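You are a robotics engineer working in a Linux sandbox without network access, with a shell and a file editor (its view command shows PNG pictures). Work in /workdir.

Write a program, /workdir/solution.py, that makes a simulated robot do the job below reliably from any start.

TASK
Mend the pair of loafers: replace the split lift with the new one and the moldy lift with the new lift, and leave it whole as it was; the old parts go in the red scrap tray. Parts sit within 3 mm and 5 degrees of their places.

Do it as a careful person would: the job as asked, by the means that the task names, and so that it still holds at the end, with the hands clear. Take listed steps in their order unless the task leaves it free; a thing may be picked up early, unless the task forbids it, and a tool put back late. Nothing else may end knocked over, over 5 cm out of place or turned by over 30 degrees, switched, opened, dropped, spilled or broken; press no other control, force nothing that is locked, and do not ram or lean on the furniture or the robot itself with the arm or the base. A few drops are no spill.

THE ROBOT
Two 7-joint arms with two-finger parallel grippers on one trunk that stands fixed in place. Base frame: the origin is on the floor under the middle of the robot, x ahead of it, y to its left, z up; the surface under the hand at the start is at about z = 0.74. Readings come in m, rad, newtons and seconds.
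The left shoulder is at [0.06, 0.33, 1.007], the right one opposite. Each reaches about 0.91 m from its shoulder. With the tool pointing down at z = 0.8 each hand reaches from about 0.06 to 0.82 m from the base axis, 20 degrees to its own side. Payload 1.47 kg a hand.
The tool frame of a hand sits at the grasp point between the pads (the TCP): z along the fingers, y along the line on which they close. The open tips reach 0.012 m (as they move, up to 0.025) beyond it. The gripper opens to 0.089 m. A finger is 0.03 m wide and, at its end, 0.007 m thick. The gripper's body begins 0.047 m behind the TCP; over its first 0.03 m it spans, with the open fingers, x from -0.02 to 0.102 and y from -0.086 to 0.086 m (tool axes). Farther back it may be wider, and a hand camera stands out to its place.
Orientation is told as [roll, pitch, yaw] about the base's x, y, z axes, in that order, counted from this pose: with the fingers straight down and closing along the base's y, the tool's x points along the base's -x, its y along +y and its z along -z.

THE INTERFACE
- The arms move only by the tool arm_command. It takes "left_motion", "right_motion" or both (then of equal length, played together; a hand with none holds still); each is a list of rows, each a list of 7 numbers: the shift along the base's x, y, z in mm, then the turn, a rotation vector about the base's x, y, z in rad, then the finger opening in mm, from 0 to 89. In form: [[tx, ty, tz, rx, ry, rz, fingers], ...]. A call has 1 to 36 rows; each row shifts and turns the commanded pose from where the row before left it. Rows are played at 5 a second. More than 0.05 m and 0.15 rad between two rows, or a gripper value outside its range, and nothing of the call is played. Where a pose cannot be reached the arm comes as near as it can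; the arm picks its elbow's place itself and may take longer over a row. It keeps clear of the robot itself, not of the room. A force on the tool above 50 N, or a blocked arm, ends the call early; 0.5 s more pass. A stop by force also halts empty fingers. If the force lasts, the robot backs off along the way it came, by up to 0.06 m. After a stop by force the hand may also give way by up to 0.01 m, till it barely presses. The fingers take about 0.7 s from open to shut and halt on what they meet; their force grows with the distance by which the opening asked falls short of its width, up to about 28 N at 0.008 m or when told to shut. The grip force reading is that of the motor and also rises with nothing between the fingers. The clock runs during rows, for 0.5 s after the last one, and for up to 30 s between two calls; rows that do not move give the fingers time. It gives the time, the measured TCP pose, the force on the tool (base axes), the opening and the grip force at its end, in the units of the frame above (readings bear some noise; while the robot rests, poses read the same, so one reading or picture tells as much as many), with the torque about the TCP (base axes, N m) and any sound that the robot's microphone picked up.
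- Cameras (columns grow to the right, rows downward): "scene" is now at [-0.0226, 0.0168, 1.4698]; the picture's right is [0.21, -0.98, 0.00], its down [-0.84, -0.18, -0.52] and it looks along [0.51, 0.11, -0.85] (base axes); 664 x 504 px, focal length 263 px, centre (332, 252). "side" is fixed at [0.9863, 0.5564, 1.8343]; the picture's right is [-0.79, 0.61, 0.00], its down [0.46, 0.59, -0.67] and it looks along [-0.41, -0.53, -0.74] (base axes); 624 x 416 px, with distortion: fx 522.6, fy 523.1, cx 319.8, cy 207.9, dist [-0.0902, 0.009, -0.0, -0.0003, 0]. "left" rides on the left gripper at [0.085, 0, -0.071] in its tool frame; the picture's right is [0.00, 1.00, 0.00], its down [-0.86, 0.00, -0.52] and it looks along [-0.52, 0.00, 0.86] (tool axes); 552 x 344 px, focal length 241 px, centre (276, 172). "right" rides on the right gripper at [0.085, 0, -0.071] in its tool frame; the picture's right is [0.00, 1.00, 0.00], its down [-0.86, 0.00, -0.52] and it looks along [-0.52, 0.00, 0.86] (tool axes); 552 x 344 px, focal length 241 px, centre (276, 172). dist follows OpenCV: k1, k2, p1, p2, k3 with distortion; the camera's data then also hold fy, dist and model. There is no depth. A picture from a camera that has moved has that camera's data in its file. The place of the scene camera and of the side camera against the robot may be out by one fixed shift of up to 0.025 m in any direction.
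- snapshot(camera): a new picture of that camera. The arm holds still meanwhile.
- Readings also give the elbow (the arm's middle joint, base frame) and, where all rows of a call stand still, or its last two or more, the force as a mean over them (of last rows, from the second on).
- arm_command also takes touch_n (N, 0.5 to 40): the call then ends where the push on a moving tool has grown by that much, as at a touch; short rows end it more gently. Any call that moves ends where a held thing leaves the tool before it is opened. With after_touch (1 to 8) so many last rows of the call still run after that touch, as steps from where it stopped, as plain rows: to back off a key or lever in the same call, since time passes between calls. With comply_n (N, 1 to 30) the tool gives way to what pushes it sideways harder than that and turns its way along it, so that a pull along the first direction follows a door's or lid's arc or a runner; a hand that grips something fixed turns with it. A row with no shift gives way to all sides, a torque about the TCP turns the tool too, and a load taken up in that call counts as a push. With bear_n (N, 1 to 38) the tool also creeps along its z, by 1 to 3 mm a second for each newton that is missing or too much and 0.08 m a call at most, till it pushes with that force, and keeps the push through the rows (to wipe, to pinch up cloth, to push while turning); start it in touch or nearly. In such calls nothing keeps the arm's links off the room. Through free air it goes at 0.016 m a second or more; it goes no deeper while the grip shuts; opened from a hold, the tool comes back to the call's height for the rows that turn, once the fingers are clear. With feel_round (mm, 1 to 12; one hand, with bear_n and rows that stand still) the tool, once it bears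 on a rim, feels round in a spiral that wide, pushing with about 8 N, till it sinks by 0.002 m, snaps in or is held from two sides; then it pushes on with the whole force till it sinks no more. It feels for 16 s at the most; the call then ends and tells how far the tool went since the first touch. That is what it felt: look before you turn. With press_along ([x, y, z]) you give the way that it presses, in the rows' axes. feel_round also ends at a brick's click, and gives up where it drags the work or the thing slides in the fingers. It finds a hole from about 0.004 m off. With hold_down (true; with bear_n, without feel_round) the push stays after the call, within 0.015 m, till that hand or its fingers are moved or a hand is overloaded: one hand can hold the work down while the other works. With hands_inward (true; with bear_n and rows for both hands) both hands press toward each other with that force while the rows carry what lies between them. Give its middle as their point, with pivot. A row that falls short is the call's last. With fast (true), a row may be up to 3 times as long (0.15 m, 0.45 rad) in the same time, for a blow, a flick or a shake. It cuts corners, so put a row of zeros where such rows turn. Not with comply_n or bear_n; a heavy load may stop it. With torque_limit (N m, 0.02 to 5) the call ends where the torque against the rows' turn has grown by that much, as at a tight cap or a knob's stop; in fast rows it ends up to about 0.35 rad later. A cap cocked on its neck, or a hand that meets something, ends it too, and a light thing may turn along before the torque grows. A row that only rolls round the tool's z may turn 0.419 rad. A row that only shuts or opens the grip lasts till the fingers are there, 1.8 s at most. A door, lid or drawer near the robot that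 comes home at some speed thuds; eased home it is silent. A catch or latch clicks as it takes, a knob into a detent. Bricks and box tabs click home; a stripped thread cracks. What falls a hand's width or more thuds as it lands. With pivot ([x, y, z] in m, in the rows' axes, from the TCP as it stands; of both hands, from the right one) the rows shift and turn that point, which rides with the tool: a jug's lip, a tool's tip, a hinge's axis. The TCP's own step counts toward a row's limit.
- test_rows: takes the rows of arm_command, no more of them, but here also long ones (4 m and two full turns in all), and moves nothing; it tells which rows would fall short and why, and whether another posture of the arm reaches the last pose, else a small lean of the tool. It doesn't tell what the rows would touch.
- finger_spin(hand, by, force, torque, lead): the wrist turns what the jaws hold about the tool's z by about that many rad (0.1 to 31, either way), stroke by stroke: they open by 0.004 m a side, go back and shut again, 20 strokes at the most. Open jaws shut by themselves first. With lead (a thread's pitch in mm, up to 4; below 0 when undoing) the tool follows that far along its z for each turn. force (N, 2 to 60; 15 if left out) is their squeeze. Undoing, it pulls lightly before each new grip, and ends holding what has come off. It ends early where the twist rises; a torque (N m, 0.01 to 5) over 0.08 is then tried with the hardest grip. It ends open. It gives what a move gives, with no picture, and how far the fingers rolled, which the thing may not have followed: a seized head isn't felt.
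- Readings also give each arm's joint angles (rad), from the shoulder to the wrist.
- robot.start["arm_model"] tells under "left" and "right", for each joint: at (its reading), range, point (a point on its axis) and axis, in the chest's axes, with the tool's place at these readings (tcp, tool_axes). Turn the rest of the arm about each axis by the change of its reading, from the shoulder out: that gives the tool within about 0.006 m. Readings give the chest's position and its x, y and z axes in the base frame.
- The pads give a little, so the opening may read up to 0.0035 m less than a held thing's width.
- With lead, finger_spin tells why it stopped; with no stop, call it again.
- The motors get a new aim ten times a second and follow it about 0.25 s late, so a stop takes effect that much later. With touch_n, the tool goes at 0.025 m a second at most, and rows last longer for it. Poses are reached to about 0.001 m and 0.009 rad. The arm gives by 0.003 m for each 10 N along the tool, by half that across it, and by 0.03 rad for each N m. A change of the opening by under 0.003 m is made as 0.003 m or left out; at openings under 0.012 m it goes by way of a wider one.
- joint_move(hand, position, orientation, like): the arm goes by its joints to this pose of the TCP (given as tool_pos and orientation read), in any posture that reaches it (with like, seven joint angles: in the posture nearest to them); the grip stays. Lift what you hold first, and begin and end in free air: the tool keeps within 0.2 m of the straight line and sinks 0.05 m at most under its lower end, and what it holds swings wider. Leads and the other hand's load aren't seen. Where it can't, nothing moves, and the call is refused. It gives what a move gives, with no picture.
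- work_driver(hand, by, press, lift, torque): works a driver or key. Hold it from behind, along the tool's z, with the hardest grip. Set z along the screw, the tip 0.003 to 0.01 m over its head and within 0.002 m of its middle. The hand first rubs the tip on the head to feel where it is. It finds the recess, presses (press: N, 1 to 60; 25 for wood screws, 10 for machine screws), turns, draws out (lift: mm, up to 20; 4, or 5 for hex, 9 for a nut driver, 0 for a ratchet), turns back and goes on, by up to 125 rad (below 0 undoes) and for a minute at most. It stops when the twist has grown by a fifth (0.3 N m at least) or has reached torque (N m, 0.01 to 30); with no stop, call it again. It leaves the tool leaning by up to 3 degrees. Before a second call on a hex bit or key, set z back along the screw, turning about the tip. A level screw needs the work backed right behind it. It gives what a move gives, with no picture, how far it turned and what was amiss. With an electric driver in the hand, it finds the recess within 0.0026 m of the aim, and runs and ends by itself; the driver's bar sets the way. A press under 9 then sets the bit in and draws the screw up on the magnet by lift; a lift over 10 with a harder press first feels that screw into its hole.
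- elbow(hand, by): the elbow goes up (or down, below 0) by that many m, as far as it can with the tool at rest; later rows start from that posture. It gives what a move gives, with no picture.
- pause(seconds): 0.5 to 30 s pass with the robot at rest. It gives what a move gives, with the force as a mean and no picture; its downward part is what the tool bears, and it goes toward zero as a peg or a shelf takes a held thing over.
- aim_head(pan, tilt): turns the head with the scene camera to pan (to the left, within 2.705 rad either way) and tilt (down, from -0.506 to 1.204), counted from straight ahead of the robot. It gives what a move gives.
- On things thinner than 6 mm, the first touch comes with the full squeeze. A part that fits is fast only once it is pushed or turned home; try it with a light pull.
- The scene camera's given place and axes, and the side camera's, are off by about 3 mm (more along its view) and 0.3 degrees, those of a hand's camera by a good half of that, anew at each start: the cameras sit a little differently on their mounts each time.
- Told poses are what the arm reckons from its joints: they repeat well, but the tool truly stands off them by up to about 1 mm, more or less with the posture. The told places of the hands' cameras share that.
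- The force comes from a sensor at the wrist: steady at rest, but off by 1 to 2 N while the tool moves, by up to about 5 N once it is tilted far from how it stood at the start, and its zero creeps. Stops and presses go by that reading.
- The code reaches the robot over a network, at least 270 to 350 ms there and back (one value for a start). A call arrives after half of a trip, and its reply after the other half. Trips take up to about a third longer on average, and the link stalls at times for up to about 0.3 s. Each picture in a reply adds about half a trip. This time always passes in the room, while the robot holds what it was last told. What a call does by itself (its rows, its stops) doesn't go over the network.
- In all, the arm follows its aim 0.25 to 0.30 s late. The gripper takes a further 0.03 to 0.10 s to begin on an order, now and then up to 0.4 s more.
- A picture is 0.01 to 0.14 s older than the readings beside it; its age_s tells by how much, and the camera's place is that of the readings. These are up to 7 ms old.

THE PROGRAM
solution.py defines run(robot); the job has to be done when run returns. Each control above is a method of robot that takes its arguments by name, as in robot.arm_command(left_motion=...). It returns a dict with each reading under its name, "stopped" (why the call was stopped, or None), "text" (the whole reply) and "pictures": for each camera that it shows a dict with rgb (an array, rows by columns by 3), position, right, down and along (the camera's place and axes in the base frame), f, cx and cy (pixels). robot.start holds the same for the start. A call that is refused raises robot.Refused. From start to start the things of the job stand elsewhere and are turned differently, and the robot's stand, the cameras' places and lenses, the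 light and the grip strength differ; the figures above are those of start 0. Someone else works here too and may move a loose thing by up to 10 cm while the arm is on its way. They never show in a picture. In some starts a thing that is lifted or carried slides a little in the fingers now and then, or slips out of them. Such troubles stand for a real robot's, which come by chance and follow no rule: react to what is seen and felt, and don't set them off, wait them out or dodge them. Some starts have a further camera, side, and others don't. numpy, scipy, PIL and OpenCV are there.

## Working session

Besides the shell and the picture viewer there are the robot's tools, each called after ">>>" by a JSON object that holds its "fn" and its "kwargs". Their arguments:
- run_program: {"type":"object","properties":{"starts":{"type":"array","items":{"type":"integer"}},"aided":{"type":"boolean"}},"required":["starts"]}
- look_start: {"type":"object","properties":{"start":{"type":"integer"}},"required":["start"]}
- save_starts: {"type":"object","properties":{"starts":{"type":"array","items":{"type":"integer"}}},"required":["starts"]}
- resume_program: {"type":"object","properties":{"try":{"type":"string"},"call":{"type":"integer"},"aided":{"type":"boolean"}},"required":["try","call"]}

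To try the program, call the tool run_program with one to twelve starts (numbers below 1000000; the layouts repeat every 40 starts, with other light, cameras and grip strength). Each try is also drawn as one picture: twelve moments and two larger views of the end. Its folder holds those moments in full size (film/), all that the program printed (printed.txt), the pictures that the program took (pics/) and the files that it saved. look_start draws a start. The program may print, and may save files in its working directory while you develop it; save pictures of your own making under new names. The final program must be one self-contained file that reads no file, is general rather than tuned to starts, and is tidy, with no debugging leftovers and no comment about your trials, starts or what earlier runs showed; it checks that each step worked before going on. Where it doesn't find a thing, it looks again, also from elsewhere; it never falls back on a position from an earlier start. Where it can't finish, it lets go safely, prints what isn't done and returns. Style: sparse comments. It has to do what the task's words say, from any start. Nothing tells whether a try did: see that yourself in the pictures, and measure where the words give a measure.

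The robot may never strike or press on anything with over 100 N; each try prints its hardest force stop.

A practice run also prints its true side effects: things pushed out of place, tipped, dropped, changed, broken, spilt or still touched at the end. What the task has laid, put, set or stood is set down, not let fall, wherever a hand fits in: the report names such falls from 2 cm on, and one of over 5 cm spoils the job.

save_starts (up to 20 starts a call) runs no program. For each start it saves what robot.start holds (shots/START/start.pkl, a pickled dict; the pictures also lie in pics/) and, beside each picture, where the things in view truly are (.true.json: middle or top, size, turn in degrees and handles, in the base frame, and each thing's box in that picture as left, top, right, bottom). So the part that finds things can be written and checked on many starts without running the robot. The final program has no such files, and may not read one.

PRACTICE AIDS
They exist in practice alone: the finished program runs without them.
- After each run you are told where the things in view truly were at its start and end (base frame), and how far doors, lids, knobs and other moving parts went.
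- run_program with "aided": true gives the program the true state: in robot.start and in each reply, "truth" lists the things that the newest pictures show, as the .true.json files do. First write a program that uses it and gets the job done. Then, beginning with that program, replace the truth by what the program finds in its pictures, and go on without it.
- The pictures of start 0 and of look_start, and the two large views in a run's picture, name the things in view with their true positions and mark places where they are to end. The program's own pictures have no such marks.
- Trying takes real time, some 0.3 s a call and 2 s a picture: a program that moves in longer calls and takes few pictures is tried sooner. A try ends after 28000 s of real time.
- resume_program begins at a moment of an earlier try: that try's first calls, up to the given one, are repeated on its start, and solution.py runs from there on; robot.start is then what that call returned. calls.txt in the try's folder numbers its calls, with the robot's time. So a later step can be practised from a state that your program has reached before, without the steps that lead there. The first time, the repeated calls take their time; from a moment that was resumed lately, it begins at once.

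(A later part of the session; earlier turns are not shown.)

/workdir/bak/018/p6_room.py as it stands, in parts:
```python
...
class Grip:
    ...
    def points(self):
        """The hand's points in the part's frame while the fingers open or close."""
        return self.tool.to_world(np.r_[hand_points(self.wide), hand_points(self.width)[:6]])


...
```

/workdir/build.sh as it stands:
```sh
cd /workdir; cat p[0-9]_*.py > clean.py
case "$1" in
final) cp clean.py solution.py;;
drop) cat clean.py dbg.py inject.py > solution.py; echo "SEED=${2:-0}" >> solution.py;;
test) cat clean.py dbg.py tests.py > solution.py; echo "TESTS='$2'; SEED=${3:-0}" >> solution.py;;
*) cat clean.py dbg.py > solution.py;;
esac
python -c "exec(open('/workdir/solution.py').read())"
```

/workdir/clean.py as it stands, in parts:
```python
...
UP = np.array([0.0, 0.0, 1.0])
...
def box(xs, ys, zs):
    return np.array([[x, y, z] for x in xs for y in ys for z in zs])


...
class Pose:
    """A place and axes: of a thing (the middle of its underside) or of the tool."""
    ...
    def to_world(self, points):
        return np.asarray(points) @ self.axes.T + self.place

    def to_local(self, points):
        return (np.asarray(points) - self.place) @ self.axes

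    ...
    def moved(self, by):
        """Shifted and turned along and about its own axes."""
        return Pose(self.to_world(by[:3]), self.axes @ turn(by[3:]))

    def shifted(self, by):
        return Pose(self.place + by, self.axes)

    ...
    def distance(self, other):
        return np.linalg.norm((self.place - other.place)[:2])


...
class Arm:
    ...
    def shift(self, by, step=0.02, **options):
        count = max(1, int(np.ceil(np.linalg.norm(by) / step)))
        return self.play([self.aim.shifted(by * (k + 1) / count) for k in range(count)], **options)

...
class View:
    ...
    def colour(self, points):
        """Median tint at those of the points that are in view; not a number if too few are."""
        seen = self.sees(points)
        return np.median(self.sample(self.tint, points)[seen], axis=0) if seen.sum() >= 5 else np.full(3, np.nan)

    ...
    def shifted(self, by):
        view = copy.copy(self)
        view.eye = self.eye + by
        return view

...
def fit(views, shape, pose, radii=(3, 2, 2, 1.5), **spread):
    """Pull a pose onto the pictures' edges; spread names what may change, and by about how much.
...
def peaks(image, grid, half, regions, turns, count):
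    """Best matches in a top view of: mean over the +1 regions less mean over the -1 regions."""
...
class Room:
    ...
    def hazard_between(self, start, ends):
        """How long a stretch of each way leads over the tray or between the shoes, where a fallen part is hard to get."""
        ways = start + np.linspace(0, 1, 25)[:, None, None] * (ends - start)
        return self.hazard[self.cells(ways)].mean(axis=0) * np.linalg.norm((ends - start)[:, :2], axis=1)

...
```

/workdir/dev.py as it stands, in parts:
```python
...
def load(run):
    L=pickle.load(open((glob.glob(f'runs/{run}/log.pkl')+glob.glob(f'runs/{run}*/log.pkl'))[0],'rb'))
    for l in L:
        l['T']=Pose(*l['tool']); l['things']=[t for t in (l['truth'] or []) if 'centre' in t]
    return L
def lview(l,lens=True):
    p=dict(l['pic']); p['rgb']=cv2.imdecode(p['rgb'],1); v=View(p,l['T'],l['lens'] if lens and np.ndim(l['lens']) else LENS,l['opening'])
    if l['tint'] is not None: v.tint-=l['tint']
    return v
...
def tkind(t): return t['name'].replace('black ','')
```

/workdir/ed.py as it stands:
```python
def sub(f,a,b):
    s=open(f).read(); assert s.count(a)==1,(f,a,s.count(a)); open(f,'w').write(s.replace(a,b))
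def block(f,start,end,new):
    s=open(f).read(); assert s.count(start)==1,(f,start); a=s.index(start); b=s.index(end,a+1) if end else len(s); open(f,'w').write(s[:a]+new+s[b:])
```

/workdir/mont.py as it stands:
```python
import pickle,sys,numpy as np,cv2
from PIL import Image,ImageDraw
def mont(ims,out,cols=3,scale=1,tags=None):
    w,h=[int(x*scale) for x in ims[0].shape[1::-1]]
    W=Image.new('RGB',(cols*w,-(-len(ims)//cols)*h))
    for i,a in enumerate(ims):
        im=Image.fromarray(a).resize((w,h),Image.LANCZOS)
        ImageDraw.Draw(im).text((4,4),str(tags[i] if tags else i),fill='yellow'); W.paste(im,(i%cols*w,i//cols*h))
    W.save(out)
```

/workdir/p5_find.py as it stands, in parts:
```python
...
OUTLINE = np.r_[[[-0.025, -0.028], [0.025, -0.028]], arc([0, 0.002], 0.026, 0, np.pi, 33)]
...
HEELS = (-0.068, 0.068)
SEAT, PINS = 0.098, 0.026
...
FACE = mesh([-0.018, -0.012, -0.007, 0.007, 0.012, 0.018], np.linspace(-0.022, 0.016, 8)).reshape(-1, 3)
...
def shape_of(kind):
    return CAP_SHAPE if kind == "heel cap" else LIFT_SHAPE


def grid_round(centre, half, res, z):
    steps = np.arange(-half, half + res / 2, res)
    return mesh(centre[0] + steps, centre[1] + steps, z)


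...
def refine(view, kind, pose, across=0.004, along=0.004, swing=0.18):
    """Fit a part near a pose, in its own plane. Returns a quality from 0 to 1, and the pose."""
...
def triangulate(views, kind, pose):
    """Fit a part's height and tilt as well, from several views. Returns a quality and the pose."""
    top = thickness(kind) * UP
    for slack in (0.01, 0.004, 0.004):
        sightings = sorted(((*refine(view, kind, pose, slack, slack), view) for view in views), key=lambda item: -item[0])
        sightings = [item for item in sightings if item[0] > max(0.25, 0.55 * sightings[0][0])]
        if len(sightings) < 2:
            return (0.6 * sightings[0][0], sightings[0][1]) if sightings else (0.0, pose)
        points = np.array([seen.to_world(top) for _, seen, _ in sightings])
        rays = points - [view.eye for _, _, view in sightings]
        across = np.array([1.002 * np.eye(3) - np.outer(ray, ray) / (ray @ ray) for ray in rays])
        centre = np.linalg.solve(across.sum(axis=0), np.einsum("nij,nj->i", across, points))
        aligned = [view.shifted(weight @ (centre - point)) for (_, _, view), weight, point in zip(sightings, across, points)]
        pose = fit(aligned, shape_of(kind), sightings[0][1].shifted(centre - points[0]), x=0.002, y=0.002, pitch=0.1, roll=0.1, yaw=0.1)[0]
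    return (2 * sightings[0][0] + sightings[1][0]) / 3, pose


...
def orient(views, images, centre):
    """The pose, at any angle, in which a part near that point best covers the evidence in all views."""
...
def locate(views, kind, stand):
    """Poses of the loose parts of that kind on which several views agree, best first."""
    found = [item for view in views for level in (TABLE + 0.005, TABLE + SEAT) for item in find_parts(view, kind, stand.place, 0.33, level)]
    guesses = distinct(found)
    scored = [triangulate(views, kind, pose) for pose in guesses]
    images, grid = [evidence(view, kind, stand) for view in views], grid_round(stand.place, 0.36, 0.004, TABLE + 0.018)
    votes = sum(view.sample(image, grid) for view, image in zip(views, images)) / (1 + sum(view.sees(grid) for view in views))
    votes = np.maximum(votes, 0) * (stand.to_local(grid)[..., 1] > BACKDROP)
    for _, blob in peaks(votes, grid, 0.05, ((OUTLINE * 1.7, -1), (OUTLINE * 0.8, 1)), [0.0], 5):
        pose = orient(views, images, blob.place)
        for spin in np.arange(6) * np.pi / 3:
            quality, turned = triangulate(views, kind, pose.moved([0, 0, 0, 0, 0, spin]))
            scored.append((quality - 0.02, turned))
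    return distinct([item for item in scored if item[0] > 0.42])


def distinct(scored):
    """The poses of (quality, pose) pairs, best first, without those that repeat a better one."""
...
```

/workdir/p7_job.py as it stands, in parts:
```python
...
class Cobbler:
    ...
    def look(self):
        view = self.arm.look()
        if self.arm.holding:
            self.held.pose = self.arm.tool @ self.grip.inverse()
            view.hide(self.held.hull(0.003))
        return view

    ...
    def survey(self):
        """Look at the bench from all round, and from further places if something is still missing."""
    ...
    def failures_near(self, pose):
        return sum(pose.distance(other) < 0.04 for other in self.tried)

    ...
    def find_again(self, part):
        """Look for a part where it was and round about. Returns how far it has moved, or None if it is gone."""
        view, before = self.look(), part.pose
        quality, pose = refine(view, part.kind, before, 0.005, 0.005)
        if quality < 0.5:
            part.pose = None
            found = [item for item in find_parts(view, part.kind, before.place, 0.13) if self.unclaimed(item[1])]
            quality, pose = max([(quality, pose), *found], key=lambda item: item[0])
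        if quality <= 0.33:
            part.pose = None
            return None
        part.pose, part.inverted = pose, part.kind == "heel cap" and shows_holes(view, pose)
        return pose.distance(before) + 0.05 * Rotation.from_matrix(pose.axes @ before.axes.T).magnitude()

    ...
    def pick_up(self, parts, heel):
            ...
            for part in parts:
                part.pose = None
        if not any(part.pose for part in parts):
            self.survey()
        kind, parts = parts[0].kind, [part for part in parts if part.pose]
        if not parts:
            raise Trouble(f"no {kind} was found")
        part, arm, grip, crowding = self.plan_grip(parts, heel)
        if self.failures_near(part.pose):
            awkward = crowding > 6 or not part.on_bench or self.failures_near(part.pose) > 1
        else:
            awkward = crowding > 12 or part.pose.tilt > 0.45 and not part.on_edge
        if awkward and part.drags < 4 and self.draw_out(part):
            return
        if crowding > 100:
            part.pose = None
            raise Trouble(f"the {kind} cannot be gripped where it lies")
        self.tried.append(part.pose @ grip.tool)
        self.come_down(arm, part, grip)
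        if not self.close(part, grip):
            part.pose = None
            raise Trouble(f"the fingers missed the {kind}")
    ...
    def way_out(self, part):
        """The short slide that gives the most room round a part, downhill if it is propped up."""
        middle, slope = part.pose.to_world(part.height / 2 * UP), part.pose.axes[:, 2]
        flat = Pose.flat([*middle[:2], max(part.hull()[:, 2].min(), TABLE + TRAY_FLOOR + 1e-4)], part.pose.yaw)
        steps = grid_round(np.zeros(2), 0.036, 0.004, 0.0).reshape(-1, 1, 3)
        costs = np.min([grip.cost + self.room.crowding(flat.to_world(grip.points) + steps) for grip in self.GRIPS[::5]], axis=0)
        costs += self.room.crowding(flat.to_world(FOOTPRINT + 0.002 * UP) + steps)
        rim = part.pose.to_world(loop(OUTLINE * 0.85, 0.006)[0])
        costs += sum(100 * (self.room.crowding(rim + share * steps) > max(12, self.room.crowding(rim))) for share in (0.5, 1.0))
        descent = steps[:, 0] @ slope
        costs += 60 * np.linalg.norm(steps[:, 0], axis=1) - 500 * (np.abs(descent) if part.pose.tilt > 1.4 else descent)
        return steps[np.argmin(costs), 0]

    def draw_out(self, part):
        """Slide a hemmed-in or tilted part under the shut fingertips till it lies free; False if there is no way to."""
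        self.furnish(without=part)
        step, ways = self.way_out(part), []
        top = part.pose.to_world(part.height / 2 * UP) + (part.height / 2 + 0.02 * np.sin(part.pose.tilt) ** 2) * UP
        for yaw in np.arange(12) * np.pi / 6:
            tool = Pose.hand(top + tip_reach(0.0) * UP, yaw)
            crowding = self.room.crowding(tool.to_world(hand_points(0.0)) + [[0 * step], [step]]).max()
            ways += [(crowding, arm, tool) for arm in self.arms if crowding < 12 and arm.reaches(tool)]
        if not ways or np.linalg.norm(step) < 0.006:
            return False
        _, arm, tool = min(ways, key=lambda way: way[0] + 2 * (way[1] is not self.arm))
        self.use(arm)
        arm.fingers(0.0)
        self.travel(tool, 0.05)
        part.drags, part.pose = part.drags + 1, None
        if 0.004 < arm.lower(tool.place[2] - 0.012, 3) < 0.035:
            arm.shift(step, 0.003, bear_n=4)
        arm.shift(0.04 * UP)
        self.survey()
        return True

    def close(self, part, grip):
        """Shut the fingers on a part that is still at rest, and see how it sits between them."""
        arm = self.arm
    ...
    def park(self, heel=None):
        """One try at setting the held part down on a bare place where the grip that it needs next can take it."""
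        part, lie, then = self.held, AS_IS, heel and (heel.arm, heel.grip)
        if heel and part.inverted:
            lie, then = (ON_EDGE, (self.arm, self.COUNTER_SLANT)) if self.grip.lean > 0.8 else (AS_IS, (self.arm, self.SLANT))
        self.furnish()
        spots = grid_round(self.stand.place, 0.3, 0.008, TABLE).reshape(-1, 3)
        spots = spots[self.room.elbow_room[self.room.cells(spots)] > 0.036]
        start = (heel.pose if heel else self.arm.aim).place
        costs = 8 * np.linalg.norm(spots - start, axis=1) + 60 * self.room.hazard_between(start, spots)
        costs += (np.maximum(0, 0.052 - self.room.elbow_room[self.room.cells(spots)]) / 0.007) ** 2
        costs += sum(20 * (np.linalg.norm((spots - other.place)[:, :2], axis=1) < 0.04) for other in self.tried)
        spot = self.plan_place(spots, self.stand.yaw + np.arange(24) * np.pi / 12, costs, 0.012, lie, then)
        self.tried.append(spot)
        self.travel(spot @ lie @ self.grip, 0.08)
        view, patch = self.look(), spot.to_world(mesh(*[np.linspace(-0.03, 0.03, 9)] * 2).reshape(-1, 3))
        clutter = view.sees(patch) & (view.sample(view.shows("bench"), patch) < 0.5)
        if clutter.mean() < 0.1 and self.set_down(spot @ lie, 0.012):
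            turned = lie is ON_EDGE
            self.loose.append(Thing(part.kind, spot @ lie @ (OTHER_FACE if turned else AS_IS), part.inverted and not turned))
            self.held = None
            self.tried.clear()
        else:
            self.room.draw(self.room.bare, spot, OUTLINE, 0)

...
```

```bash
cd /workdir && python - <<'E'
from ed import *
block('p5_find.py','    for _, blob in peaks(votes','    return distinct([item','''    for share, blob in peaks(votes, grid, 0.05, ((OUTLINE * 1.7, -1), (OUTLINE * 0.8, 1)), [0.0], 9):
        if share > 0.15:
            pose = orient(views, images, blob.place)
            scored.append(triangulate(views, kind, pose))
            if 0.2 < scored[-1][0] < 0.8:
                scored += [triangulate(views, kind, pose.moved([0, 0, 0, 0, 0, spin])) for spin in np.arange(1, 6) * np.pi / 3]
''')
sub('p5_find.py','''        pose = fit(aligned, shape_of(kind), sightings[0][1].shifted(centre - points[0]), x=0.002, y=0.002, pitch=0.1, roll=0.1, yaw=0.1)[0]
    return (2 * sightings[0][0] + sightings[1][0]) / 3, pose
''','''        pose, support = fit(aligned, shape_of(kind), sightings[0][1].shifted(centre - points[0]),
                            x=0.002, y=0.002, pitch=0.1, roll=0.1, yaw=0.1)
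    return (2 * sightings[0][0] + sightings[1][0]) / 3 * (0.68 + 0.45 * support), pose
''')
sub('p7_job.py','''        if self.failures_near(part.pose):
            awkward = crowding > 6 or not part.on_bench or self.failures_near(part.pose) > 1
        else:
            awkward = crowding > 12 or part.pose.tilt > 0.45 and not part.on_edge
        if awkward and part.drags < 4 and self.draw_out(part):
''','''        failures = self.failures_near(part.pose)
        awkward = crowding > (6 if failures else 12) or failures > 1 or part.pose.tilt > 1.0 and not part.on_edge
        if awkward and part.drags < 4 and self.draw_out(part):
''')
sub('p7_job.py','''        steps = grid_round(np.zeros(2), 0.036, 0.004, 0.0).reshape(-1, 1, 3)
''','''        steps = grid_round(np.zeros(2), 0.036, 0.004, 0.0)
        steps = steps[np.linalg.norm(steps, axis=2) < 0.037][:, None]
''')
sub('p7_job.py','''        arm.shift(0.04 * UP)
        self.survey()
        return True
''','''        arm.shift(0.04 * UP)
        tray = self.tray.pose
        self.survey()
        part.drags += 4 * (self.tray.pose.distance(tray) > 0.008)
        return True
''')
E
export OMP_NUM_THREADS=1 OPENBLAS_NUM_THREADS=1; time python awk2.py "range(35)" | cut -c1-130
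```

```text
0 016_start12 split lift tilt 11 | [122 128   8] 8 q0.70 [(0, -144, 153, 6)] 7s
1 016_start12 moldy lift tilt 11 | [-1 -3  6] 20 q0.77  7s
2 018_start10 heel cap tilt 16 | [ 3  0 -2] 16 q0.93  12s
3 018_start11 new lift tilt 18 | [0 1 2] 15 q0.86  10s
4 018_start19 moldy lift tilt 14 | [-1 -3  2] 16 q0.71  6s
5 018_start2 split lift tilt 11 | [ 0 -1  5] 10 q0.54  8s
6 018_start21 heel cap tilt 32 | [0 0 0] 35 q0.93  11s
7 018_start24 heel cap tilt 57 | None  13s
8 018_start8 heel cap tilt 14 | [-1  0 -1] 12 q0.94  13s
9 018_start8 heel cap tilt 17 | [-1  0  1] 18 q1.00  11s
10 021_start1 heel cap tilt 35 | [ 1  1 -2] 35 q0.99  13s
11 021_start10 brown lift tilt 13 | [ 1 -1  1] 15 q0.96  5s
12 021_start10 split lift tilt 20 | [2 1 4] 11 q0.62 [(0, 132, 181, 3)] 12s
13 021_start11 heel cap tilt 17 | [ 0  3 -3] 11 q0.99  13s
14 021_start14 brown lift tilt 19 | [0 1 0] 20 q0.84  5s
15 021_start14 split lift tilt 22 | [1 2 2] 22 q0.84 [(0, 180, 68, 1)] 19s
16 021_start19 new lift tilt 14 | [-2 -4  3] 14 q0.94  8s
17 021_start23 heel cap tilt 90 | [-2  5 -4] 88 q0.64  14s
18 021_start24 heel cap tilt 90 | [0 0 1] 89 q0.84  12s
19 021_start27 heel cap tilt 24 | [2 0 0] 23 q1.01  13s
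20 021_start6 heel cap tilt 38 | [-1  0  1] 38 q1.03  13s
21 022_start0 new lift tilt 20 | [1 1 2] 19 q0.97  10s
22 022_start1 new lift tilt 22 | [1 1 2] 23 q1.03  14s
23 022_start11 heel cap tilt 50 | [ 1 -2 -1] 51 q0.83  13s
24 022_start11 heel cap tilt 30 | [-7 -1 13] 32 q0.45  13s
25 022_start11 heel cap tilt 35 | [0 2 1] 37 q0.90  14s
26 022_start14 new lift tilt 90 | [ 0 -1  1] 90 q0.62  14s
27 022_start14 new lift tilt 26 | [1 1 0] 25 q0.85  12s
28 022_start2 new lift tilt 22 | [0 0 2] 17 q0.89  10s
29 022_start2 new lift tilt 20 | [ 0 -1  3] 18 q0.79  13s
30 022_start3 new lift tilt 90 | [2 2 0] 90 q0.82  13s
31 022_start3 new lift tilt 26 | [-1  0  1] 26 q1.03  8s
32 022_start6 heel cap tilt 43 | [-1  0 -1] 42 q1.04  13s
33 022_start6 heel cap tilt 28 | None  12s
34 022_start7 new lift tilt 27 | [1 0 2] 27 q1.01  9s
real	3m41.656s
user	6m40.507s
sys	0m9.587s
```

```bash
cd /workdir && python - <<'E'
from ed import *
sub('p7_job.py','''        view, before = self.look(), part.pose
        quality, pose = refine(view, part.kind, before, 0.005, 0.005)
        if quality < 0.5:
''','''        view, before, least = self.look(), part.pose, 0.33 if part.pose.tilt < 0.2 else 0.2
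        quality, pose = refine(view, part.kind, before, 0.005, 0.005)
        if quality < 1.5 * least:
''')
sub('p7_job.py','if quality <= 0.33:','if quality <= least:')
sub('p7_job.py','''        start = (heel.pose if heel else self.arm.aim).place
        costs = 8 * np.linalg.norm(spots - start, axis=1) + 60 * self.room.hazard_between(start, spots)
''','''        ends = self.arm.aim.place, (heel.pose if heel else self.arm.aim).place
        costs = sum(share * (8 * np.linalg.norm(spots - end, axis=1) + 60 * self.room.hazard_between(end, spots))
                    for share, end in zip((0.7, 0.3), ends))
''')
E
mkdir -p bak/023 && cp p[0-9]_*.py bak/023/; sh build.sh drop 2
```

```text
(no output)
```

>>> {"fn": "run_program", "kwargs": {"starts": [3,4,9,12,15,18,20,22], "aided": true}}

```text
start 3: the program ran to its end; ended at 1084 s after 600 calls; force stops 0; side effects: none; picture: runs/023_start3/film.png
truly, at the start (base frame, m): new lift middle [0.729, 0.002, 0.744], turned 53.0 degrees; brown lift middle [0.628, -0.038, 0.851], turned 180.0 degrees; new lift middle [0.674, 0.114, 0.744], turned 167.0 degrees; brown lift middle [0.492, -0.038, 0.851], turned 180.0 degrees; black heel cap middle [0.628, -0.038, 0.861], turned 180.0 degrees; black heel cap middle [0.492, -0.038, 0.861], turned 180.0 degrees; split lift middle [0.628, -0.038, 0.842], turned 180.0 degrees; moldy lift middle [0.492, -0.038, 0.842], turned 180.0 degrees; red scrap tray top [0.504, 0.124, 0.744], turned -8.0 degrees; red scrap tray middle [0.504, 0.124, 0.752], turned -8.0 degrees; leaflet middle [0.674, -0.332, 0.873], turned -176.0 degrees
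truly, at the end (base frame, m): new lift middle [0.492, -0.038, 0.842], turned -180.0 degrees; brown lift middle [0.628, -0.038, 0.851], turned 180.0 degrees; new lift middle [0.628, -0.038, 0.842], turned -180.0 degrees; brown lift middle [0.492, -0.038, 0.851], turned 0.0 degrees; black heel cap middle [0.628, -0.038, 0.861], turned 179.0 degrees; black heel cap middle [0.492, -0.038, 0.861], turned -180.0 degrees; split lift middle [0.48, 0.131, 0.748], turned -98.0 degrees; moldy lift middle [0.534, 0.119, 0.748], turned 172.0 degrees; red scrap tray top [0.504, 0.123, 0.744], turned -8.0 degrees; red scrap tray middle [0.504, 0.123, 0.752], turned -8.0 degrees; leaflet middle [0.674, -0.332, 0.873], turned -176.0 degrees; sign mast middle [0.865, -0.1, 0.834], turned 0.0 degrees; medium post middle [0.845, -0.025, 0.778], turned -180.0 degrees
Setback: a part slipped out of the left hand.
Setback: the split lift is not where it was.
Setback: a part slipped out of the left hand.
Setback: the fingers missed the new lift.
Setback: a part slipped out of the left hand.
Setback: a part slipped out of the left hand.
Setback: a part slipped out of the left hand.
Both loafers are mended and the old lifts are in the tray.

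start 4: the program ran to its end; ended at 786 s after 431 calls; force stops 0; side effects: none; picture: runs/023_start4/film.png
truly, at the start (base frame, m): new lift middle [0.694, 0.122, 0.744], turned 2.0 degrees; brown lift middle [0.648, 0.028, 0.851], turned -135.0 degrees; new lift middle [0.543, -0.17, 0.744], turned 15.0 degrees; brown lift middle [0.552, -0.068, 0.851], turned -135.0 degrees; black heel cap middle [0.648, 0.028, 0.861], turned -135.0 degrees; black heel cap middle [0.552, -0.068, 0.861], turned -135.0 degrees; split lift middle [0.648, 0.028, 0.842], turned -135.0 degrees; moldy lift middle [0.552, -0.068, 0.842], turned -135.0 degrees; red scrap tray top [0.41, 0.014, 0.744], turned -135.0 degrees; red scrap tray middle [0.41, 0.014, 0.752], turned -135.0 degrees
truly, at the end (base frame, m): new lift middle [0.648, 0.028, 0.842], turned -135.0 degrees; brown lift middle [0.648, 0.028, 0.851], turned -135.0 degrees; new lift middle [0.552, -0.068, 0.842], turned -136.0 degrees; brown lift middle [0.552, -0.068, 0.851], turned -135.0 degrees; black heel cap middle [0.648, 0.028, 0.861], turned -135.0 degrees; black heel cap middle [0.552, -0.068, 0.861], turned -135.0 degrees; split lift middle [0.394, -0.003, 0.748], turned -134.0 degrees; moldy lift middle [0.431, 0.039, 0.748], turned -134.0 degrees; red scrap tray top [0.412, 0.016, 0.744], turned -135.0 degrees; red scrap tray middle [0.412, 0.016, 0.752], turned -135.0 degrees; leaflet middle [0.876, -0.19, 0.873], turned -136.0 degrees; sign mast middle [0.859, 0.152, 0.834], turned 45.0 degrees; medium post middle [0.792, 0.191, 0.778], turned -135.0 degrees
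Setback: a part slipped out of the left hand.
Setback: the brown lift is not where it was.
Setback: a part slipped out of the right hand.
Setback: a part slipped out of the right hand.
Both loafers are mended and the old lifts are in the tray.

start 9: the program ran to its end; ended at 1245 s after 621 calls; force stops 0; side effects: none; picture: runs/023_start9/film.png
truly, at the start (base frame, m): new lift middle [0.596, 0.092, 0.744], turned -6.0 degrees; brown lift middle [0.628, -0.038, 0.851], turned -180.0 degrees; new lift middle [0.726, -0.002, 0.744], turned -24.0 degrees; brown lift middle [0.492, -0.038, 0.851], turned -180.0 degrees; black heel cap middle [0.628, -0.038, 0.861], turned -180.0 degrees; black heel cap middle [0.492, -0.038, 0.861], turned -180.0 degrees; split lift middle [0.628, -0.038, 0.842], turned -180.0 degrees; moldy lift middle [0.492, -0.038, 0.842], turned -180.0 degrees; red scrap tray top [0.45, 0.12, 0.744], turned -180.0 degrees; red scrap tray middle [0.45, 0.12, 0.752], turned -180.0 degrees; leaflet middle [0.601, -0.367, 0.873], turned -179.0 degrees
truly, at the end (base frame, m): new lift middle [0.628, -0.038, 0.842], turned 180.0 degrees; brown lift middle [0.628, -0.038, 0.851], turned 180.0 degrees; new lift middle [0.492, -0.038, 0.842], turned -180.0 degrees; brown lift middle [0.492, -0.038, 0.851], turned -180.0 degrees; black heel cap middle [0.849, 0.042, 0.766], turned 131.0 degrees; black heel cap middle [0.492, -0.038, 0.861], turned 179.0 degrees; split lift middle [0.425, 0.12, 0.748], turned 62.0 degrees; moldy lift middle [0.482, 0.124, 0.753], turned -178.0 degrees; red scrap tray top [0.45, 0.122, 0.744], turned -179.0 degrees; red scrap tray middle [0.45, 0.122, 0.752], turned -179.0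 degrees; leaflet middle [0.601, -0.367, 0.873], turned -179.0 degrees; sign mast middle [0.865, -0.1, 0.834], turned 0.0 degrees; medium post middle [0.845, -0.025, 0.778], turned -180.0 degrees
Setback: a part slipped out of the left hand.
Setback: the brown lift is not where it was.
Setback: a part slipped out of the left hand.
Setback: the heel cap cannot be gripped where it lies.
Setback: the heel cap cannot be gripped where it lies.
Setback: the heel cap cannot be gripped where it lies.
Setback: the heel cap cannot be gripped where it lies.
Setback: the heel cap cannot be gripped where it lies.
Setback: the heel cap cannot be gripped where it lies.
Setback: the heel cap cannot be gripped where it lies.
Setback: the heel cap cannot be gripped where it lies.
Setback: the heel cap cannot be gripped where it lies.
Setback: the heel cap cannot be gripped where it lies.
Setback: the heel cap cannot be gripped where it lies.
Setback: the heel cap cannot be gripped where it lies.
Setback: a part slipped out of the left hand.
Setback: the heel cap cannot be gripped where it lies.
Setback: the new lift is not where it was.
Not done: the heel with the split lift is not mended.

start 12: the program ran to its end; ended at 1071 s after 611 calls; force stops 0; side effects: none; picture: runs/023_start12/film.png
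truly, at the start (base frame, m): new lift middle [0.313, -0.023, 0.744], turned 35.0 degrees; brown lift middle [0.528, -0.038, 0.851], turned -180.0 degrees; new lift middle [0.653, -0.125, 0.744], turned -133.0 degrees; brown lift middle [0.392, -0.038, 0.851], turned -180.0 degrees; black heel cap middle [0.528, -0.038, 0.861], turned -180.0 degrees; black heel cap middle [0.392, -0.038, 0.861], turned -180.0 degrees; split lift middle [0.528, -0.038, 0.842], turned -180.0 degrees; moldy lift middle [0.392, -0.038, 0.842], turned -180.0 degrees; red scrap tray top [0.461, 0.094, 0.744], turned 2.0 degrees; red scrap tray middle [0.461, 0.094, 0.752], turned 2.0 degrees; leaflet middle [0.543, -0.347, 0.873], turned -174.0 degrees
truly, at the end (base frame, m): new lift middle [0.528, -0.038, 0.842], turned 180.0 degrees; brown lift middle [0.528, -0.038, 0.851], turned -180.0 degrees; new lift middle [0.392, -0.038, 0.842], turned -180.0 degrees; brown lift middle [0.392, -0.038, 0.851], turned 180.0 degrees; black heel cap middle [0.528, -0.038, 0.861], turned -179.0 degrees; black heel cap middle [0.392, -0.038, 0.861], turned -180.0 degrees; split lift middle [0.485, 0.1, 0.748], turned 44.0 degrees; moldy lift middle [0.426, 0.093, 0.753], turned -177.0 degrees; red scrap tray top [0.457, 0.096, 0.744], turned 2.0 degrees; red scrap tray middle [0.457, 0.096, 0.752], turned 2.0 degrees; leaflet middle [0.543, -0.347, 0.873], turned -174.0 degrees; sign mast middle [0.765, -0.1, 0.834], turned 0.0 degrees; medium post middle [0.745, -0.025, 0.778], turned -180.0 degrees
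Setback: a part slipped out of the left hand.
Setback: the split lift does not go into the tray.
Setback: the split lift does not go into the tray.
Setback: the split lift does not go into the tray.
Setback: the split lift does not go into the tray.
Setback: the split lift does not go into the tray.
Setback: the split lift does not go into the tray.
Setback: the split lift does not go into the tray.
Setback: the split lift does not go into the tray.
Setback: the split lift does not go into the tray.
Setback: the split lift does not go into the tray.
Setback: a part slipped out of the left hand.
Both loafers are mended and the old lifts are in the tray.

start 15: the program ran to its end; ended at 867 s after 476 calls; force stops 0; side effects: none; picture: runs/023_start15/film.png
truly, at the start (base frame, m): new lift middle [0.736, -0.064, 0.744], turned -6.0 degrees; brown lift middle [0.628, -0.138, 0.851], turned -180.0 degrees; new lift middle [0.599, 0.045, 0.744], turned 92.0 degrees; brown lift middle [0.492, -0.138, 0.851], turned -180.0 degrees; black heel cap middle [0.628, -0.138, 0.861], turned -180.0 degrees; black heel cap middle [0.492, -0.138, 0.861], turned -180.0 degrees; split lift middle [0.628, -0.138, 0.842], turned -180.0 degrees; moldy lift middle [0.492, -0.138, 0.842], turned -180.0 degrees; red scrap tray top [0.45, 0.02, 0.744], turned -180.0 degrees; red scrap tray middle [0.45, 0.02, 0.752], turned -180.0 degrees; leaflet middle [0.607, -0.437, 0.873], turned -176.0 degrees
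truly, at the end (base frame, m): new lift middle [0.492, -0.138, 0.842], turned 179.0 degrees; brown lift middle [0.628, -0.138, 0.851], turned 180.0 degrees; new lift middle [0.628, -0.138, 0.842], turned 180.0 degrees; brown lift middle [0.492, -0.138, 0.851], turned 180.0 degrees; black heel cap middle [0.628, -0.138, 0.861], turned -180.0 degrees; black heel cap middle [0.492, -0.138, 0.861], turned 180.0 degrees; split lift middle [0.426, 0.02, 0.748], turned -180.0 degrees; moldy lift middle [0.483, 0.022, 0.748], turned -180.0 degrees; red scrap tray top [0.452, 0.02, 0.744], turned -180.0 degrees; red scrap tray middle [0.452, 0.02, 0.752], turned -180.0 degrees; leaflet middle [0.607, -0.437, 0.873], turned -176.0 degrees; sign mast middle [0.865, -0.2, 0.834], turned 0.0 degrees; medium post middle [0.845, -0.125, 0.778], turned -180.0 degrees
Setback: a part slipped out of the right hand.
Setback: a part slipped out of the right hand.
Setback: the new lift is not where it was.
Setback: a part slipped out of the right hand.
Both loafers are mended and the old lifts are in the tray.

start 18: the program ran to its end; ended at 1281 s after 685 calls; force stops 0; side effects: none; picture: runs/023_start18/film.png
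truly, at the start (base frame, m): new lift middle [0.656, 0.046, 0.744], turned 76.0 degrees; brown lift middle [0.528, -0.038, 0.851], turned -180.0 degrees; new lift middle [0.314, -0.042, 0.744], turned -68.0 degrees; brown lift middle [0.392, -0.038, 0.851], turned -180.0 degrees; black heel cap middle [0.528, -0.038, 0.861], turned -180.0 degrees; black heel cap middle [0.392, -0.038, 0.861], turned -180.0 degrees; split lift middle [0.528, -0.038, 0.842], turned -180.0 degrees; moldy lift middle [0.392, -0.038, 0.842], turned -180.0 degrees; red scrap tray top [0.458, 0.126, 0.744], turned 145.0 degrees; leaflet middle [0.499, -0.372, 0.873], turned -179.0 degrees; red scrap tray middle [0.458, 0.126, 0.752], turned 145.0 degrees; sign mast middle [0.765, -0.1, 0.834], turned 0.0 degrees
truly, at the end (base frame, m): new lift middle [0.392, -0.038, 0.842], turned 180.0 degrees; brown lift middle [0.528, -0.038, 0.851], turned -180.0 degrees; new lift middle [0.528, -0.038, 0.842], turned -180.0 degrees; brown lift middle [0.392, -0.038, 0.851], turned -179.0 degrees; black heel cap middle [0.528, -0.038, 0.861], turned -180.0 degrees; black heel cap middle [0.392, -0.038, 0.861], turned -179.0 degrees; split lift middle [0.436, 0.141, 0.748], turned 146.0 degrees; moldy lift middle [0.485, 0.108, 0.748], turned 146.0 degrees; red scrap tray top [0.459, 0.125, 0.744], turned 145.0 degrees; red scrap tray middle [0.459, 0.125, 0.752], turned 145.0 degrees; leaflet middle [0.499, -0.372, 0.873], turned -179.0 degrees; sign mast middle [0.765, -0.1, 0.834], turned 0.0 degrees; medium post middle [0.745, -0.025, 0.778], turned -180.0 degrees
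Setback: a part slipped out of the left hand.
Setback: a part slipped out of the left hand.
Setback: a part slipped out of the left hand.
Setback: a part slipped out of the left hand.
Setback: the heel cap is not where it was.
Setback: the heel cap is not where it was.
Setback: the heel cap is not where it was.
Setback: the heel cap is not where it was.
Setback: something is in the way of the heel cap.
Setback: the heel cap is not where it was.
Setback: the heel cap is not where it was.
Both loafers are mended and the old lifts are in the tray.

start 20: the program ran to its end; ended at 1747 s after 736 calls; force stops 0; side effects: heel old1 on the floor; heel old1 was dropped, not set down; picture: runs/023_start20/film.png
truly, at the start (base frame, m): new lift middle [0.605, -0.131, 0.744], turned -86.0 degrees; brown lift middle [0.528, -0.088, 0.851], turned -180.0 degrees; new lift middle [0.512, 0.053, 0.744], turned 156.0 degrees; brown lift middle [0.392, -0.088, 0.851], turned -180.0 degrees; black heel cap middle [0.528, -0.088, 0.861], turned -180.0 degrees; black heel cap middle [0.392, -0.088, 0.861], turned -180.0 degrees; split lift middle [0.528, -0.088, 0.842], turned -180.0 degrees; moldy lift middle [0.392, -0.088, 0.842], turned -180.0 degrees; red scrap tray top [0.35, 0.07, 0.744], turned -180.0 degrees; red scrap tray middle [0.35, 0.07, 0.752], turned -180.0 degrees; leaflet middle [0.502, -0.393, 0.873], turned -177.0 degrees
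truly, at the end (base frame, m): 
Setback: a part slipped out of the left hand.
Setback: a part slipped out of the left hand.
Setback: a part slipped out of the left hand.
Setback: no moldy lift was found.
Setback: no moldy lift was found.
Setback: the heel cap is not where it was.
Setback: no moldy lift was found.
Setback: no moldy lift was found.
Setback: no moldy lift was found.
Setback: no moldy lift was found.
Setback: the fingers missed the heel cap.
Setback: the heel cap is not where it was.
Setback: no heel cap was found.
Setback: the heel cap is not where it was.
Setback: the fingers missed the heel cap.
Setback: the heel cap is not where it was.
Not done: the heel with the moldy lift is not mended; the moldy lift was not set down in the tray.

start 22: the program ran to its end; ended at 1045 s after 550 calls; force stops 0; side effects: none; picture: runs/023_start22/film.png
truly, at the start (base frame, m): new lift middle [0.702, 0.078, 0.744], turned -58.0 degrees; brown lift middle [0.578, -0.038, 0.851], turned -180.0 degrees; new lift middle [0.355, 0.008, 0.744], turned -141.0 degrees; brown lift middle [0.442, -0.038, 0.851], turned -180.0 degrees; black heel cap middle [0.578, -0.038, 0.861], turned -180.0 degrees; black heel cap middle [0.442, -0.038, 0.861], turned -180.0 degrees; split lift middle [0.578, -0.038, 0.842], turned -180.0 degrees; moldy lift middle [0.442, -0.038, 0.842], turned -180.0 degrees; red scrap tray top [0.473, 0.133, 0.744], turned 21.0 degrees; leaflet middle [0.527, -0.352, 0.873], turned -176.0 degrees; red scrap tray middle [0.473, 0.133, 0.752], turned 21.0 degrees
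truly, at the end (base frame, m): new lift middle [0.578, -0.038, 0.842], turned -180.0 degrees; brown lift middle [0.578, -0.038, 0.851], turned -180.0 degrees; new lift middle [0.442, -0.038, 0.842], turned -180.0 degrees; brown lift middle [0.442, -0.038, 0.851], turned 180.0 degrees; black heel cap middle [0.578, -0.038, 0.861], turned 180.0 degrees; black heel cap middle [0.442, -0.038, 0.861], turned 180.0 degrees; split lift middle [0.499, 0.149, 0.748], turned -72.0 degrees; moldy lift middle [0.442, 0.119, 0.748], turned -161.0 degrees; red scrap tray top [0.471, 0.132, 0.744], turned 21.0 degrees; red scrap tray middle [0.471, 0.132, 0.752], turned 21.0 degrees; leaflet middle [0.527, -0.352, 0.873], turned -176.0 degrees; sign mast middle [0.815, -0.1, 0.834], turned 0.0 degrees; medium post middle [0.795, -0.025, 0.778], turned -180.0 degrees
Setback: a part slipped out of the left hand.
Setback: the new lift is not where it was.
Setback: a part slipped out of the left hand.
Setback: a part slipped out of the left hand.
Setback: a part slipped out of the left hand.
Setback: a part slipped out of the left hand.
Both loafers are mended and the old lifts are in the tray.
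```

```bash
cd /workdir; python ev.py 023_start12 14 60 | cut -c1-120 | head -14; grep -m1 -B12 "does not go into" runs/023_start12/trace.txt | cut -c1-170
```

```text
take_off()  [t125 pic15]
DROP split lift 0.27 [0.05  0.028 0.174] pic 16
   >> 129.1 thud None [32,52,174] 0.0595 [ 0.  -0.2  0. ]
scrap !! a part slipped out of the left hand [t131 pic15]
      * brown lift [131 148   4] tilt 0
      * heel cap [171  75   5] tilt 0
      * split lift [30 28 16] tilt 0
recover()  [t156 pic23]
 draw_out(split lift@[30,26,11]) -> False  [t156 pic23]
pick_up((split lift@[31,27,11]),)  [t203 pic27]
scrap !! the split lift does not go into the tray [t239 pic35]
scrap !! the split lift does not go into the tray [t272 pic43]
scrap !! the split lift does not go into the tray [t307 pic51]
scrap !! the split lift does not go into the tray [t340 pic59]
  refine(heel cap,P(0.6344,0.0374,0.7400;0.0)) -> (0.0000,P(0.6344,0.0374,0.7400;0.0))  [t239 pic35]
  refine(heel cap,P(0.6344,0.0374,0.7400;0.0)) -> (0.1156,P(0.6325,0.0354,0.7400;0.5))  [t239 pic35]
  refine(heel cap,P(0.6344,0.0374,0.7400;0.0)) -> (0.9537,P(0.6340,0.0344,0.7400;0.0))  [t239 pic35]
  refine(heel cap,P(0.6344,0.0374,0.7400;0.0)) -> (0.9609,P(0.6327,0.0355,0.7400;0.4))  [t239 pic35]
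  refine(brown lift,P(0.5944,0.1094,0.7400;0.0)) -> (0.5392,P(0.5903,0.1125,0.7400;-3.1))  [t239 pic35]
  refine(brown lift,P(0.5944,0.1094,0.7400;0.0)) -> (0.0000,P(0.5944,0.1094,0.7400;0.0))  [t239 pic35]
  refine(brown lift,P(0.5944,0.1094,0.7400;0.0)) -> (0.3928,P(0.5889,0.1138,0.7400;2.3))  [t239 pic35]
  refine(brown lift,P(0.5944,0.1094,0.7400;0.0)) -> (0.8606,P(0.5930,0.1111,0.7400;-0.9))  [t239 pic35]
  refine(brown lift,P(0.5944,0.1094,0.7400;0.0)) -> (0.0000,P(0.5944,0.1094,0.7400;0.0))  [t239 pic35]
  refine(brown lift,P(0.5944,0.1094,0.7400;0.0)) -> (0.8739,P(0.5940,0.1073,0.7400;0.0))  [t239 pic35]
  refine(brown lift,P(0.5944,0.1094,0.7400;0.0)) -> (0.8315,P(0.5932,0.1087,0.7400;0.0))  [t239 pic35]
 survey() -> (.,.,.,.,.,.) (new lift@P(0.3127,-0.0233,0.7400;-145.2),new lift@P(0.6534,-0.1260,0.7400;47.1),heel cap@P(0.6344,0.0374,0.7400;0.0),brown lift@P(0.5944,0.109
scrap !! Trouble the split lift does not go into the tray [t239 pic35]
```

```bash
cd /workdir && python ev.py 023_start18 9 999 | grep -A24 "DROP heel cap" | tail -26 | cut -c1-110; echo; python ev.py 023_start20 9 999 | grep -E -A3 "DROP|heel cap" | grep -v "^--" | tail -32 | cut -c1-110
```

```text
DROP heel cap 0.74 [-0.134  0.044  0.18 ] pic 94
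   >> 647.7 thud None [-158,63,179] 0.0597 [-0.2  0.  -0.3]
park !! a part slipped out of the left hand [t650 pic93]
      * heel cap [-64  61  17] tilt 180
recover()  [t673 pic101]
pick_up !! the heel cap is not where it was [t696 pic102]
take_off()  [t710 pic104]
park()  [t727 pic105]
take_off()  [t743 pic107]
scrap()  [t760 pic109]
pick_up((new lift@[158,53,0]),)  [t778 pic112]
put_on()  [t790 pic114]
pick_up((brown lift@[-148,116,0]),)  [t812 pic117]
put_on()  [t824 pic119]
      * new lift [-69   0 102] tilt 0
      * moldy lift [ 24 146   8] tilt 0
pick_up !! the heel cap is not where it was [t864 pic127]
pick_up !! the heel cap is not where it was [t905 pic135]
 draw_out(heel cap@[-63,60,11]) -> False  [t924 pic142]
pick_up !! the heel cap is not where it was [t946 pic143]
 draw_out(heel cap@[-63,60,11]) -> False  [t965 pic150]
pick_up !! something is in the way of the heel cap [t1006 pic153]
 draw_out(heel cap@[-62,59,11]) -> False  [t1006 pic153]
pick_up !! the heel cap is not where it was [t1021 pic154]
 draw_out(heel cap@[-63,60,11]) -> False  [t1041 pic161]

recover()  [t402 pic59]
take_off()  [t445 pic61]
park()  [t466 pic62]
DROP moldy lift 0.1 [-0.067  0.015  0.17 ] pic 65
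   >> 490.9 thud, thud None [-70,45,170] 0.0609 [0.4 0.3 0.1]
   >> 492.8 thud None [-70,45,170] 0.0397 [0.4 0.3 0.1]
scrap !! a part slipped out of the left hand [t493 pic64]
 draw_out(heel cap@[86,52,11]) -> False  [t716 pic104]
pick_up !! the heel cap is not where it was [t753 pic105]
   >> jump failed Refused it found no way there; nothing moved
   >> jump 0.0 dq 0.85 err 0.0008 None None [88,47,285]
   >> jump failed Refused it found no way there; nothing moved
 draw_out(heel cap@[73,48,66]) -> False  [t1259 pic185]
pick_up !! the fingers missed the heel cap [t1307 pic187]
   >> jump failed Refused it found no way there; nothing moved
   >> jump 0.0 dq 0.56 err 0.0006 None None [69,50,285]
   >> jump failed Refused it found no way there; nothing moved
 draw_out(heel cap@[72,48,65]) -> False  [t1364 pic200]
pick_up !! the heel cap is not where it was [t1397 pic201]
pick_up !! no heel cap was found [t1449 pic214]
 draw_out(heel cap@[85,50,11]) -> False  [t1523 pic227]
pick_up !! the heel cap is not where it was [t1539 pic228]
   >> jump failed Refused it found no way there; nothing moved
   >> jump 0.0 dq 0.84 err 0.0004 None None [87,45,285]
   >> jump failed Refused it found no way there; nothing moved
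 draw_out(heel cap@[69,49,72]) -> False  [t1594 pic241]
pick_up !! the fingers missed the heel cap [t1646 pic243]
   >> jump failed Refused it found no way there; nothing moved
   >> jump 0.0 dq 0.5 err 0.0005 None None [50,61,285]
   >> jump failed Refused it found no way there; nothing moved
 draw_out(heel cap@[69,49,76]) -> False  [t1707 pic256]
pick_up !! the heel cap is not where it was [t1743 pic257]
```

```bash
cd /workdir && grep -E "pic2[4-8]\]" runs/023_start12/trace.txt | grep -v "refine(new\|refine(brown\|refine(heel" | sed -E 's/HP\([^)]*\),?//' | cut -c1-150 | head -16; cat > t.py <<'E'
from dev import *
ims=[]
for run,i,kind in (('023_start12',27,'split lift'),('023_start12',28,'split lift'),('023_start18',102,'heel cap'),('023_start18',127,'heel cap'),('023_start20',105,'heel cap'),('023_start20',186,'heel cap')):
    L=load(run); l=L[i]; v=lview(l); S=Pose(*L[3]['stand'])
    ts=[t for t in l['things'] if tkind(t)==kind]; t=min(ts,key=lambda t:np.linalg.norm(np.array(t['centre'])-l['T'].place),default=None)
    print(run,i,l['tag'],t and (np.round(1000*S.to_local(t['centre'])),t.get('tilt')),np.round(1000*S.to_local(l['T'].place)))
    ims.append(cv2.resize(v.rgb.astype(np.uint8),None,fx=.77,fy=.77,interpolation=cv2.INTER_AREA))
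cv2.imwrite('v/a.png',np.vstack([np.hstack(ims[:3]),np.hstack(ims[3:])])[...,::-1])
E
python t.py; python ev.py 023_start20 9 104 | grep -E "DROP|\* heel" | cut -c1-100
```

```text
  refine(split lift,P(0.4929,-0.0123,0.7510;-71.0),0.0050,0.0050) -> (0.5961,P(0.4930,-0.0105,0.7510;-70.8))  [t190 pic25]
 find_again(split lift@P(0.4930,-0.0105,0.7510;-70.8)) -> 0.0021  [t190 pic25]
 lower(0.8058,5) -> 0.0003 [ 0.2 -0.5 -0.1] [t195 pic25]
  refine(split lift,P(0.4930,-0.0105,0.7510;-70.8),0.0050,0.0050) -> (0.6418,P(0.4930,-0.0112,0.7510;-71.3))  [t195 pic26]
 find_again(split lift@P(0.4930,-0.0112,0.7510;-71.3)) -> 0.0012  [t195 pic26]
 lower(0.7758,5) -> 0.0001 [ 0.1 -0.6  0.2] [t199 pic26]
  refine(split lift,P(0.4930,-0.0112,0.7510;-71.3),0.0060,0.0060,0.9000) -> (0.4563,P(0.4938,-0.0104,0.7510;-71.5))  [t201 pic27]
 close(split lift@P(0.4930,-0.0112,0.7510;-71.3),G(45,-0.20)) -> True  [t201 pic27]
pick_up((split lift@P(0.4930,-0.0112,0.7510;-71.3)),) -> None  [t203 pic27]
 plan_place(.,.,0.0000,0.0050) -> P(0.4867,0.0959,0.7440;-132.3)  [t203 pic27]
  lower(0.7669,3.5000) -> 0.0207 [ 0.2 -0.3  0.6] [t216 pic28]
 set_down(P(0.4862,0.0960,0.7440;-132.5),0.0050) -> False  [t217 pic28]
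023_start12 27 close (array([31., 28., 17.]), 0) [27. 23. 36.]
023_start12 28 scrap (array([ 25., 138., 109.]), 53) [ 18. 135. 128.]
023_start18 102 find_again (array([-64.,  61.,  17.]), 180) [-60.  66. 117.]
023_start18 127 find_again (array([-64.,  61.,  17.]), 180) [-60.  66. 116.]
023_start20 105 find_again None [ 88.  47. 116.]
023_start20 186 find_again None [ 72.  48. 174.]
DROP brown lift 0.09 [0.14  0.155 0.175] pic 26
      * heel cap [172  74   5] tilt 0
DROP heel cap 0.11 [-0.059  0.013  0.175] pic 46
      * heel cap [60 43 37] tilt 62
DROP moldy lift 0.1 [-0.067  0.015  0.17 ] pic 65
```

View /workdir/v/a.png

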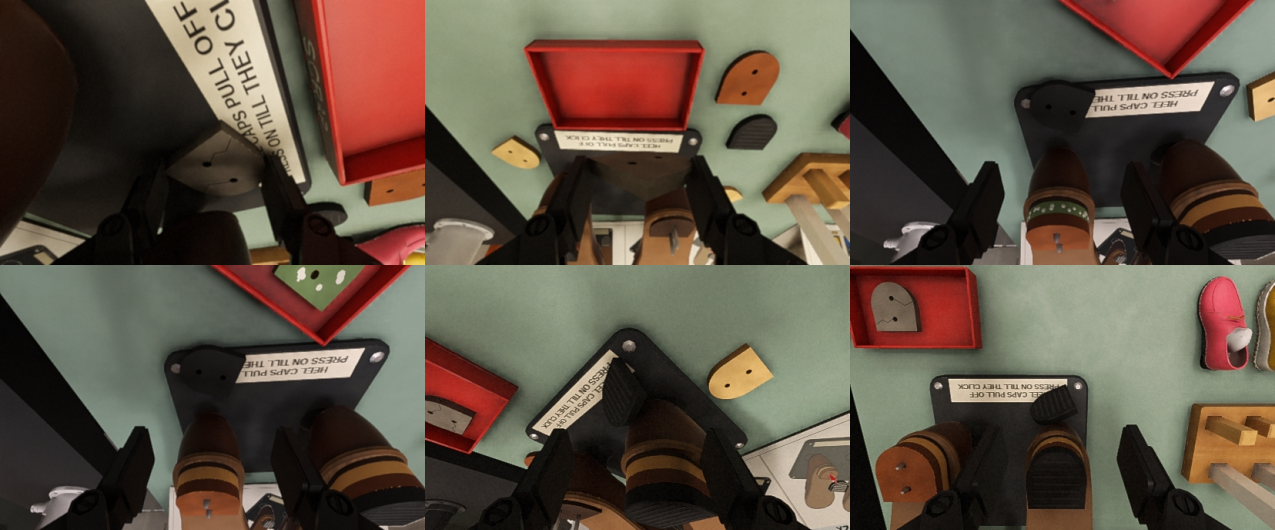

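```bash
cd /workdir && for r in 015 016 017 018 019 020 021 022 023; do python drops.py $r 2>/dev/null | grep real | cut -c1-110; done; cat > t.py <<'E'
from dev import *
rows=[]
for d in sorted(glob.glob('runs/017_start*/log.pkl')+glob.glob('runs/016_start*/log.pkl')):
    L=load(d.split('/')[1]); S=Pose(*L[3]['stand']); r=[]
    for l in L[1:8]:
        v=lview(l)
        plate=v.colour(S.to_world(np.r_[box(np.linspace(-.02,.02,5),np.linspace(-.03,.035,6),(.011,)),box((-.1,-.09,.09,.1),(.05,.056),(.011,))]))
        cap=np.nanmean([v.colour(S.to_world(FACE+[x,0,SEAT+.028])) for x in HEELS],axis=0)
        r.append(np.r_[plate,cap-plate])
    rows.append(np.nanmedian(r,axis=0))
np.set_printoptions(precision=2,suppress=True); print(np.percentile(rows,[0,10,50,90,100],axis=0))
E
python t.py 2>/dev/null
```

```text
015_1 real brown lift pic 25 [ 204 -111    4] 9 
015_3 real moldy lift pic 389 [-187  143    4] 9 END
015_4 real moldy lift pic 362 [-220  157    4] 9 
015_4 real moldy lift pic 416 [-75 154   8] 9 END
015_7 real brown lift pic 72 [-142   17   10] 24 END
017_13 real heel cap pic 36 [179  75   5] 10 
017_16 real brown lift pic 75 [-153  -91    4] 9 
017_22 real split lift pic 15 [-59 172   8] 9 
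017_22 real heel cap pic 45 [-55 153   9] 10 something is in way of
018_24 real brown lift pic 33 [147 128   4] 9 
018_8 real heel cap pic 128 [ 36 207   5] 10 
021_11 real heel cap pic 9 [225 100   5] 10 
021_11 real split lift pic 22 [-140  159    8] 9 something is in way of
022_1 real new lift pic 17 None None 
022_11 real heel cap pic 120 [-174   99   18] 38 END
022_3 real new lift pic 17 [-712  308 -736] 9 
023_22 real new lift pic 64 None None 
023_3 real split lift pic 15 [-64 173   8] 9 is not where it was
[[-1.25 -0.46 -0.12 -0.2  -0.05 -0.01]
 [-1.14 -0.44 -0.1  -0.16 -0.04 -0.  ]
 [-1.05 -0.37 -0.09 -0.12 -0.01 -0.  ]
 [-0.89 -0.31 -0.08 -0.09 -0.   -0.  ]
 [-0.88 -0.27 -0.07 -0.05  0.   -0.  ]]
```

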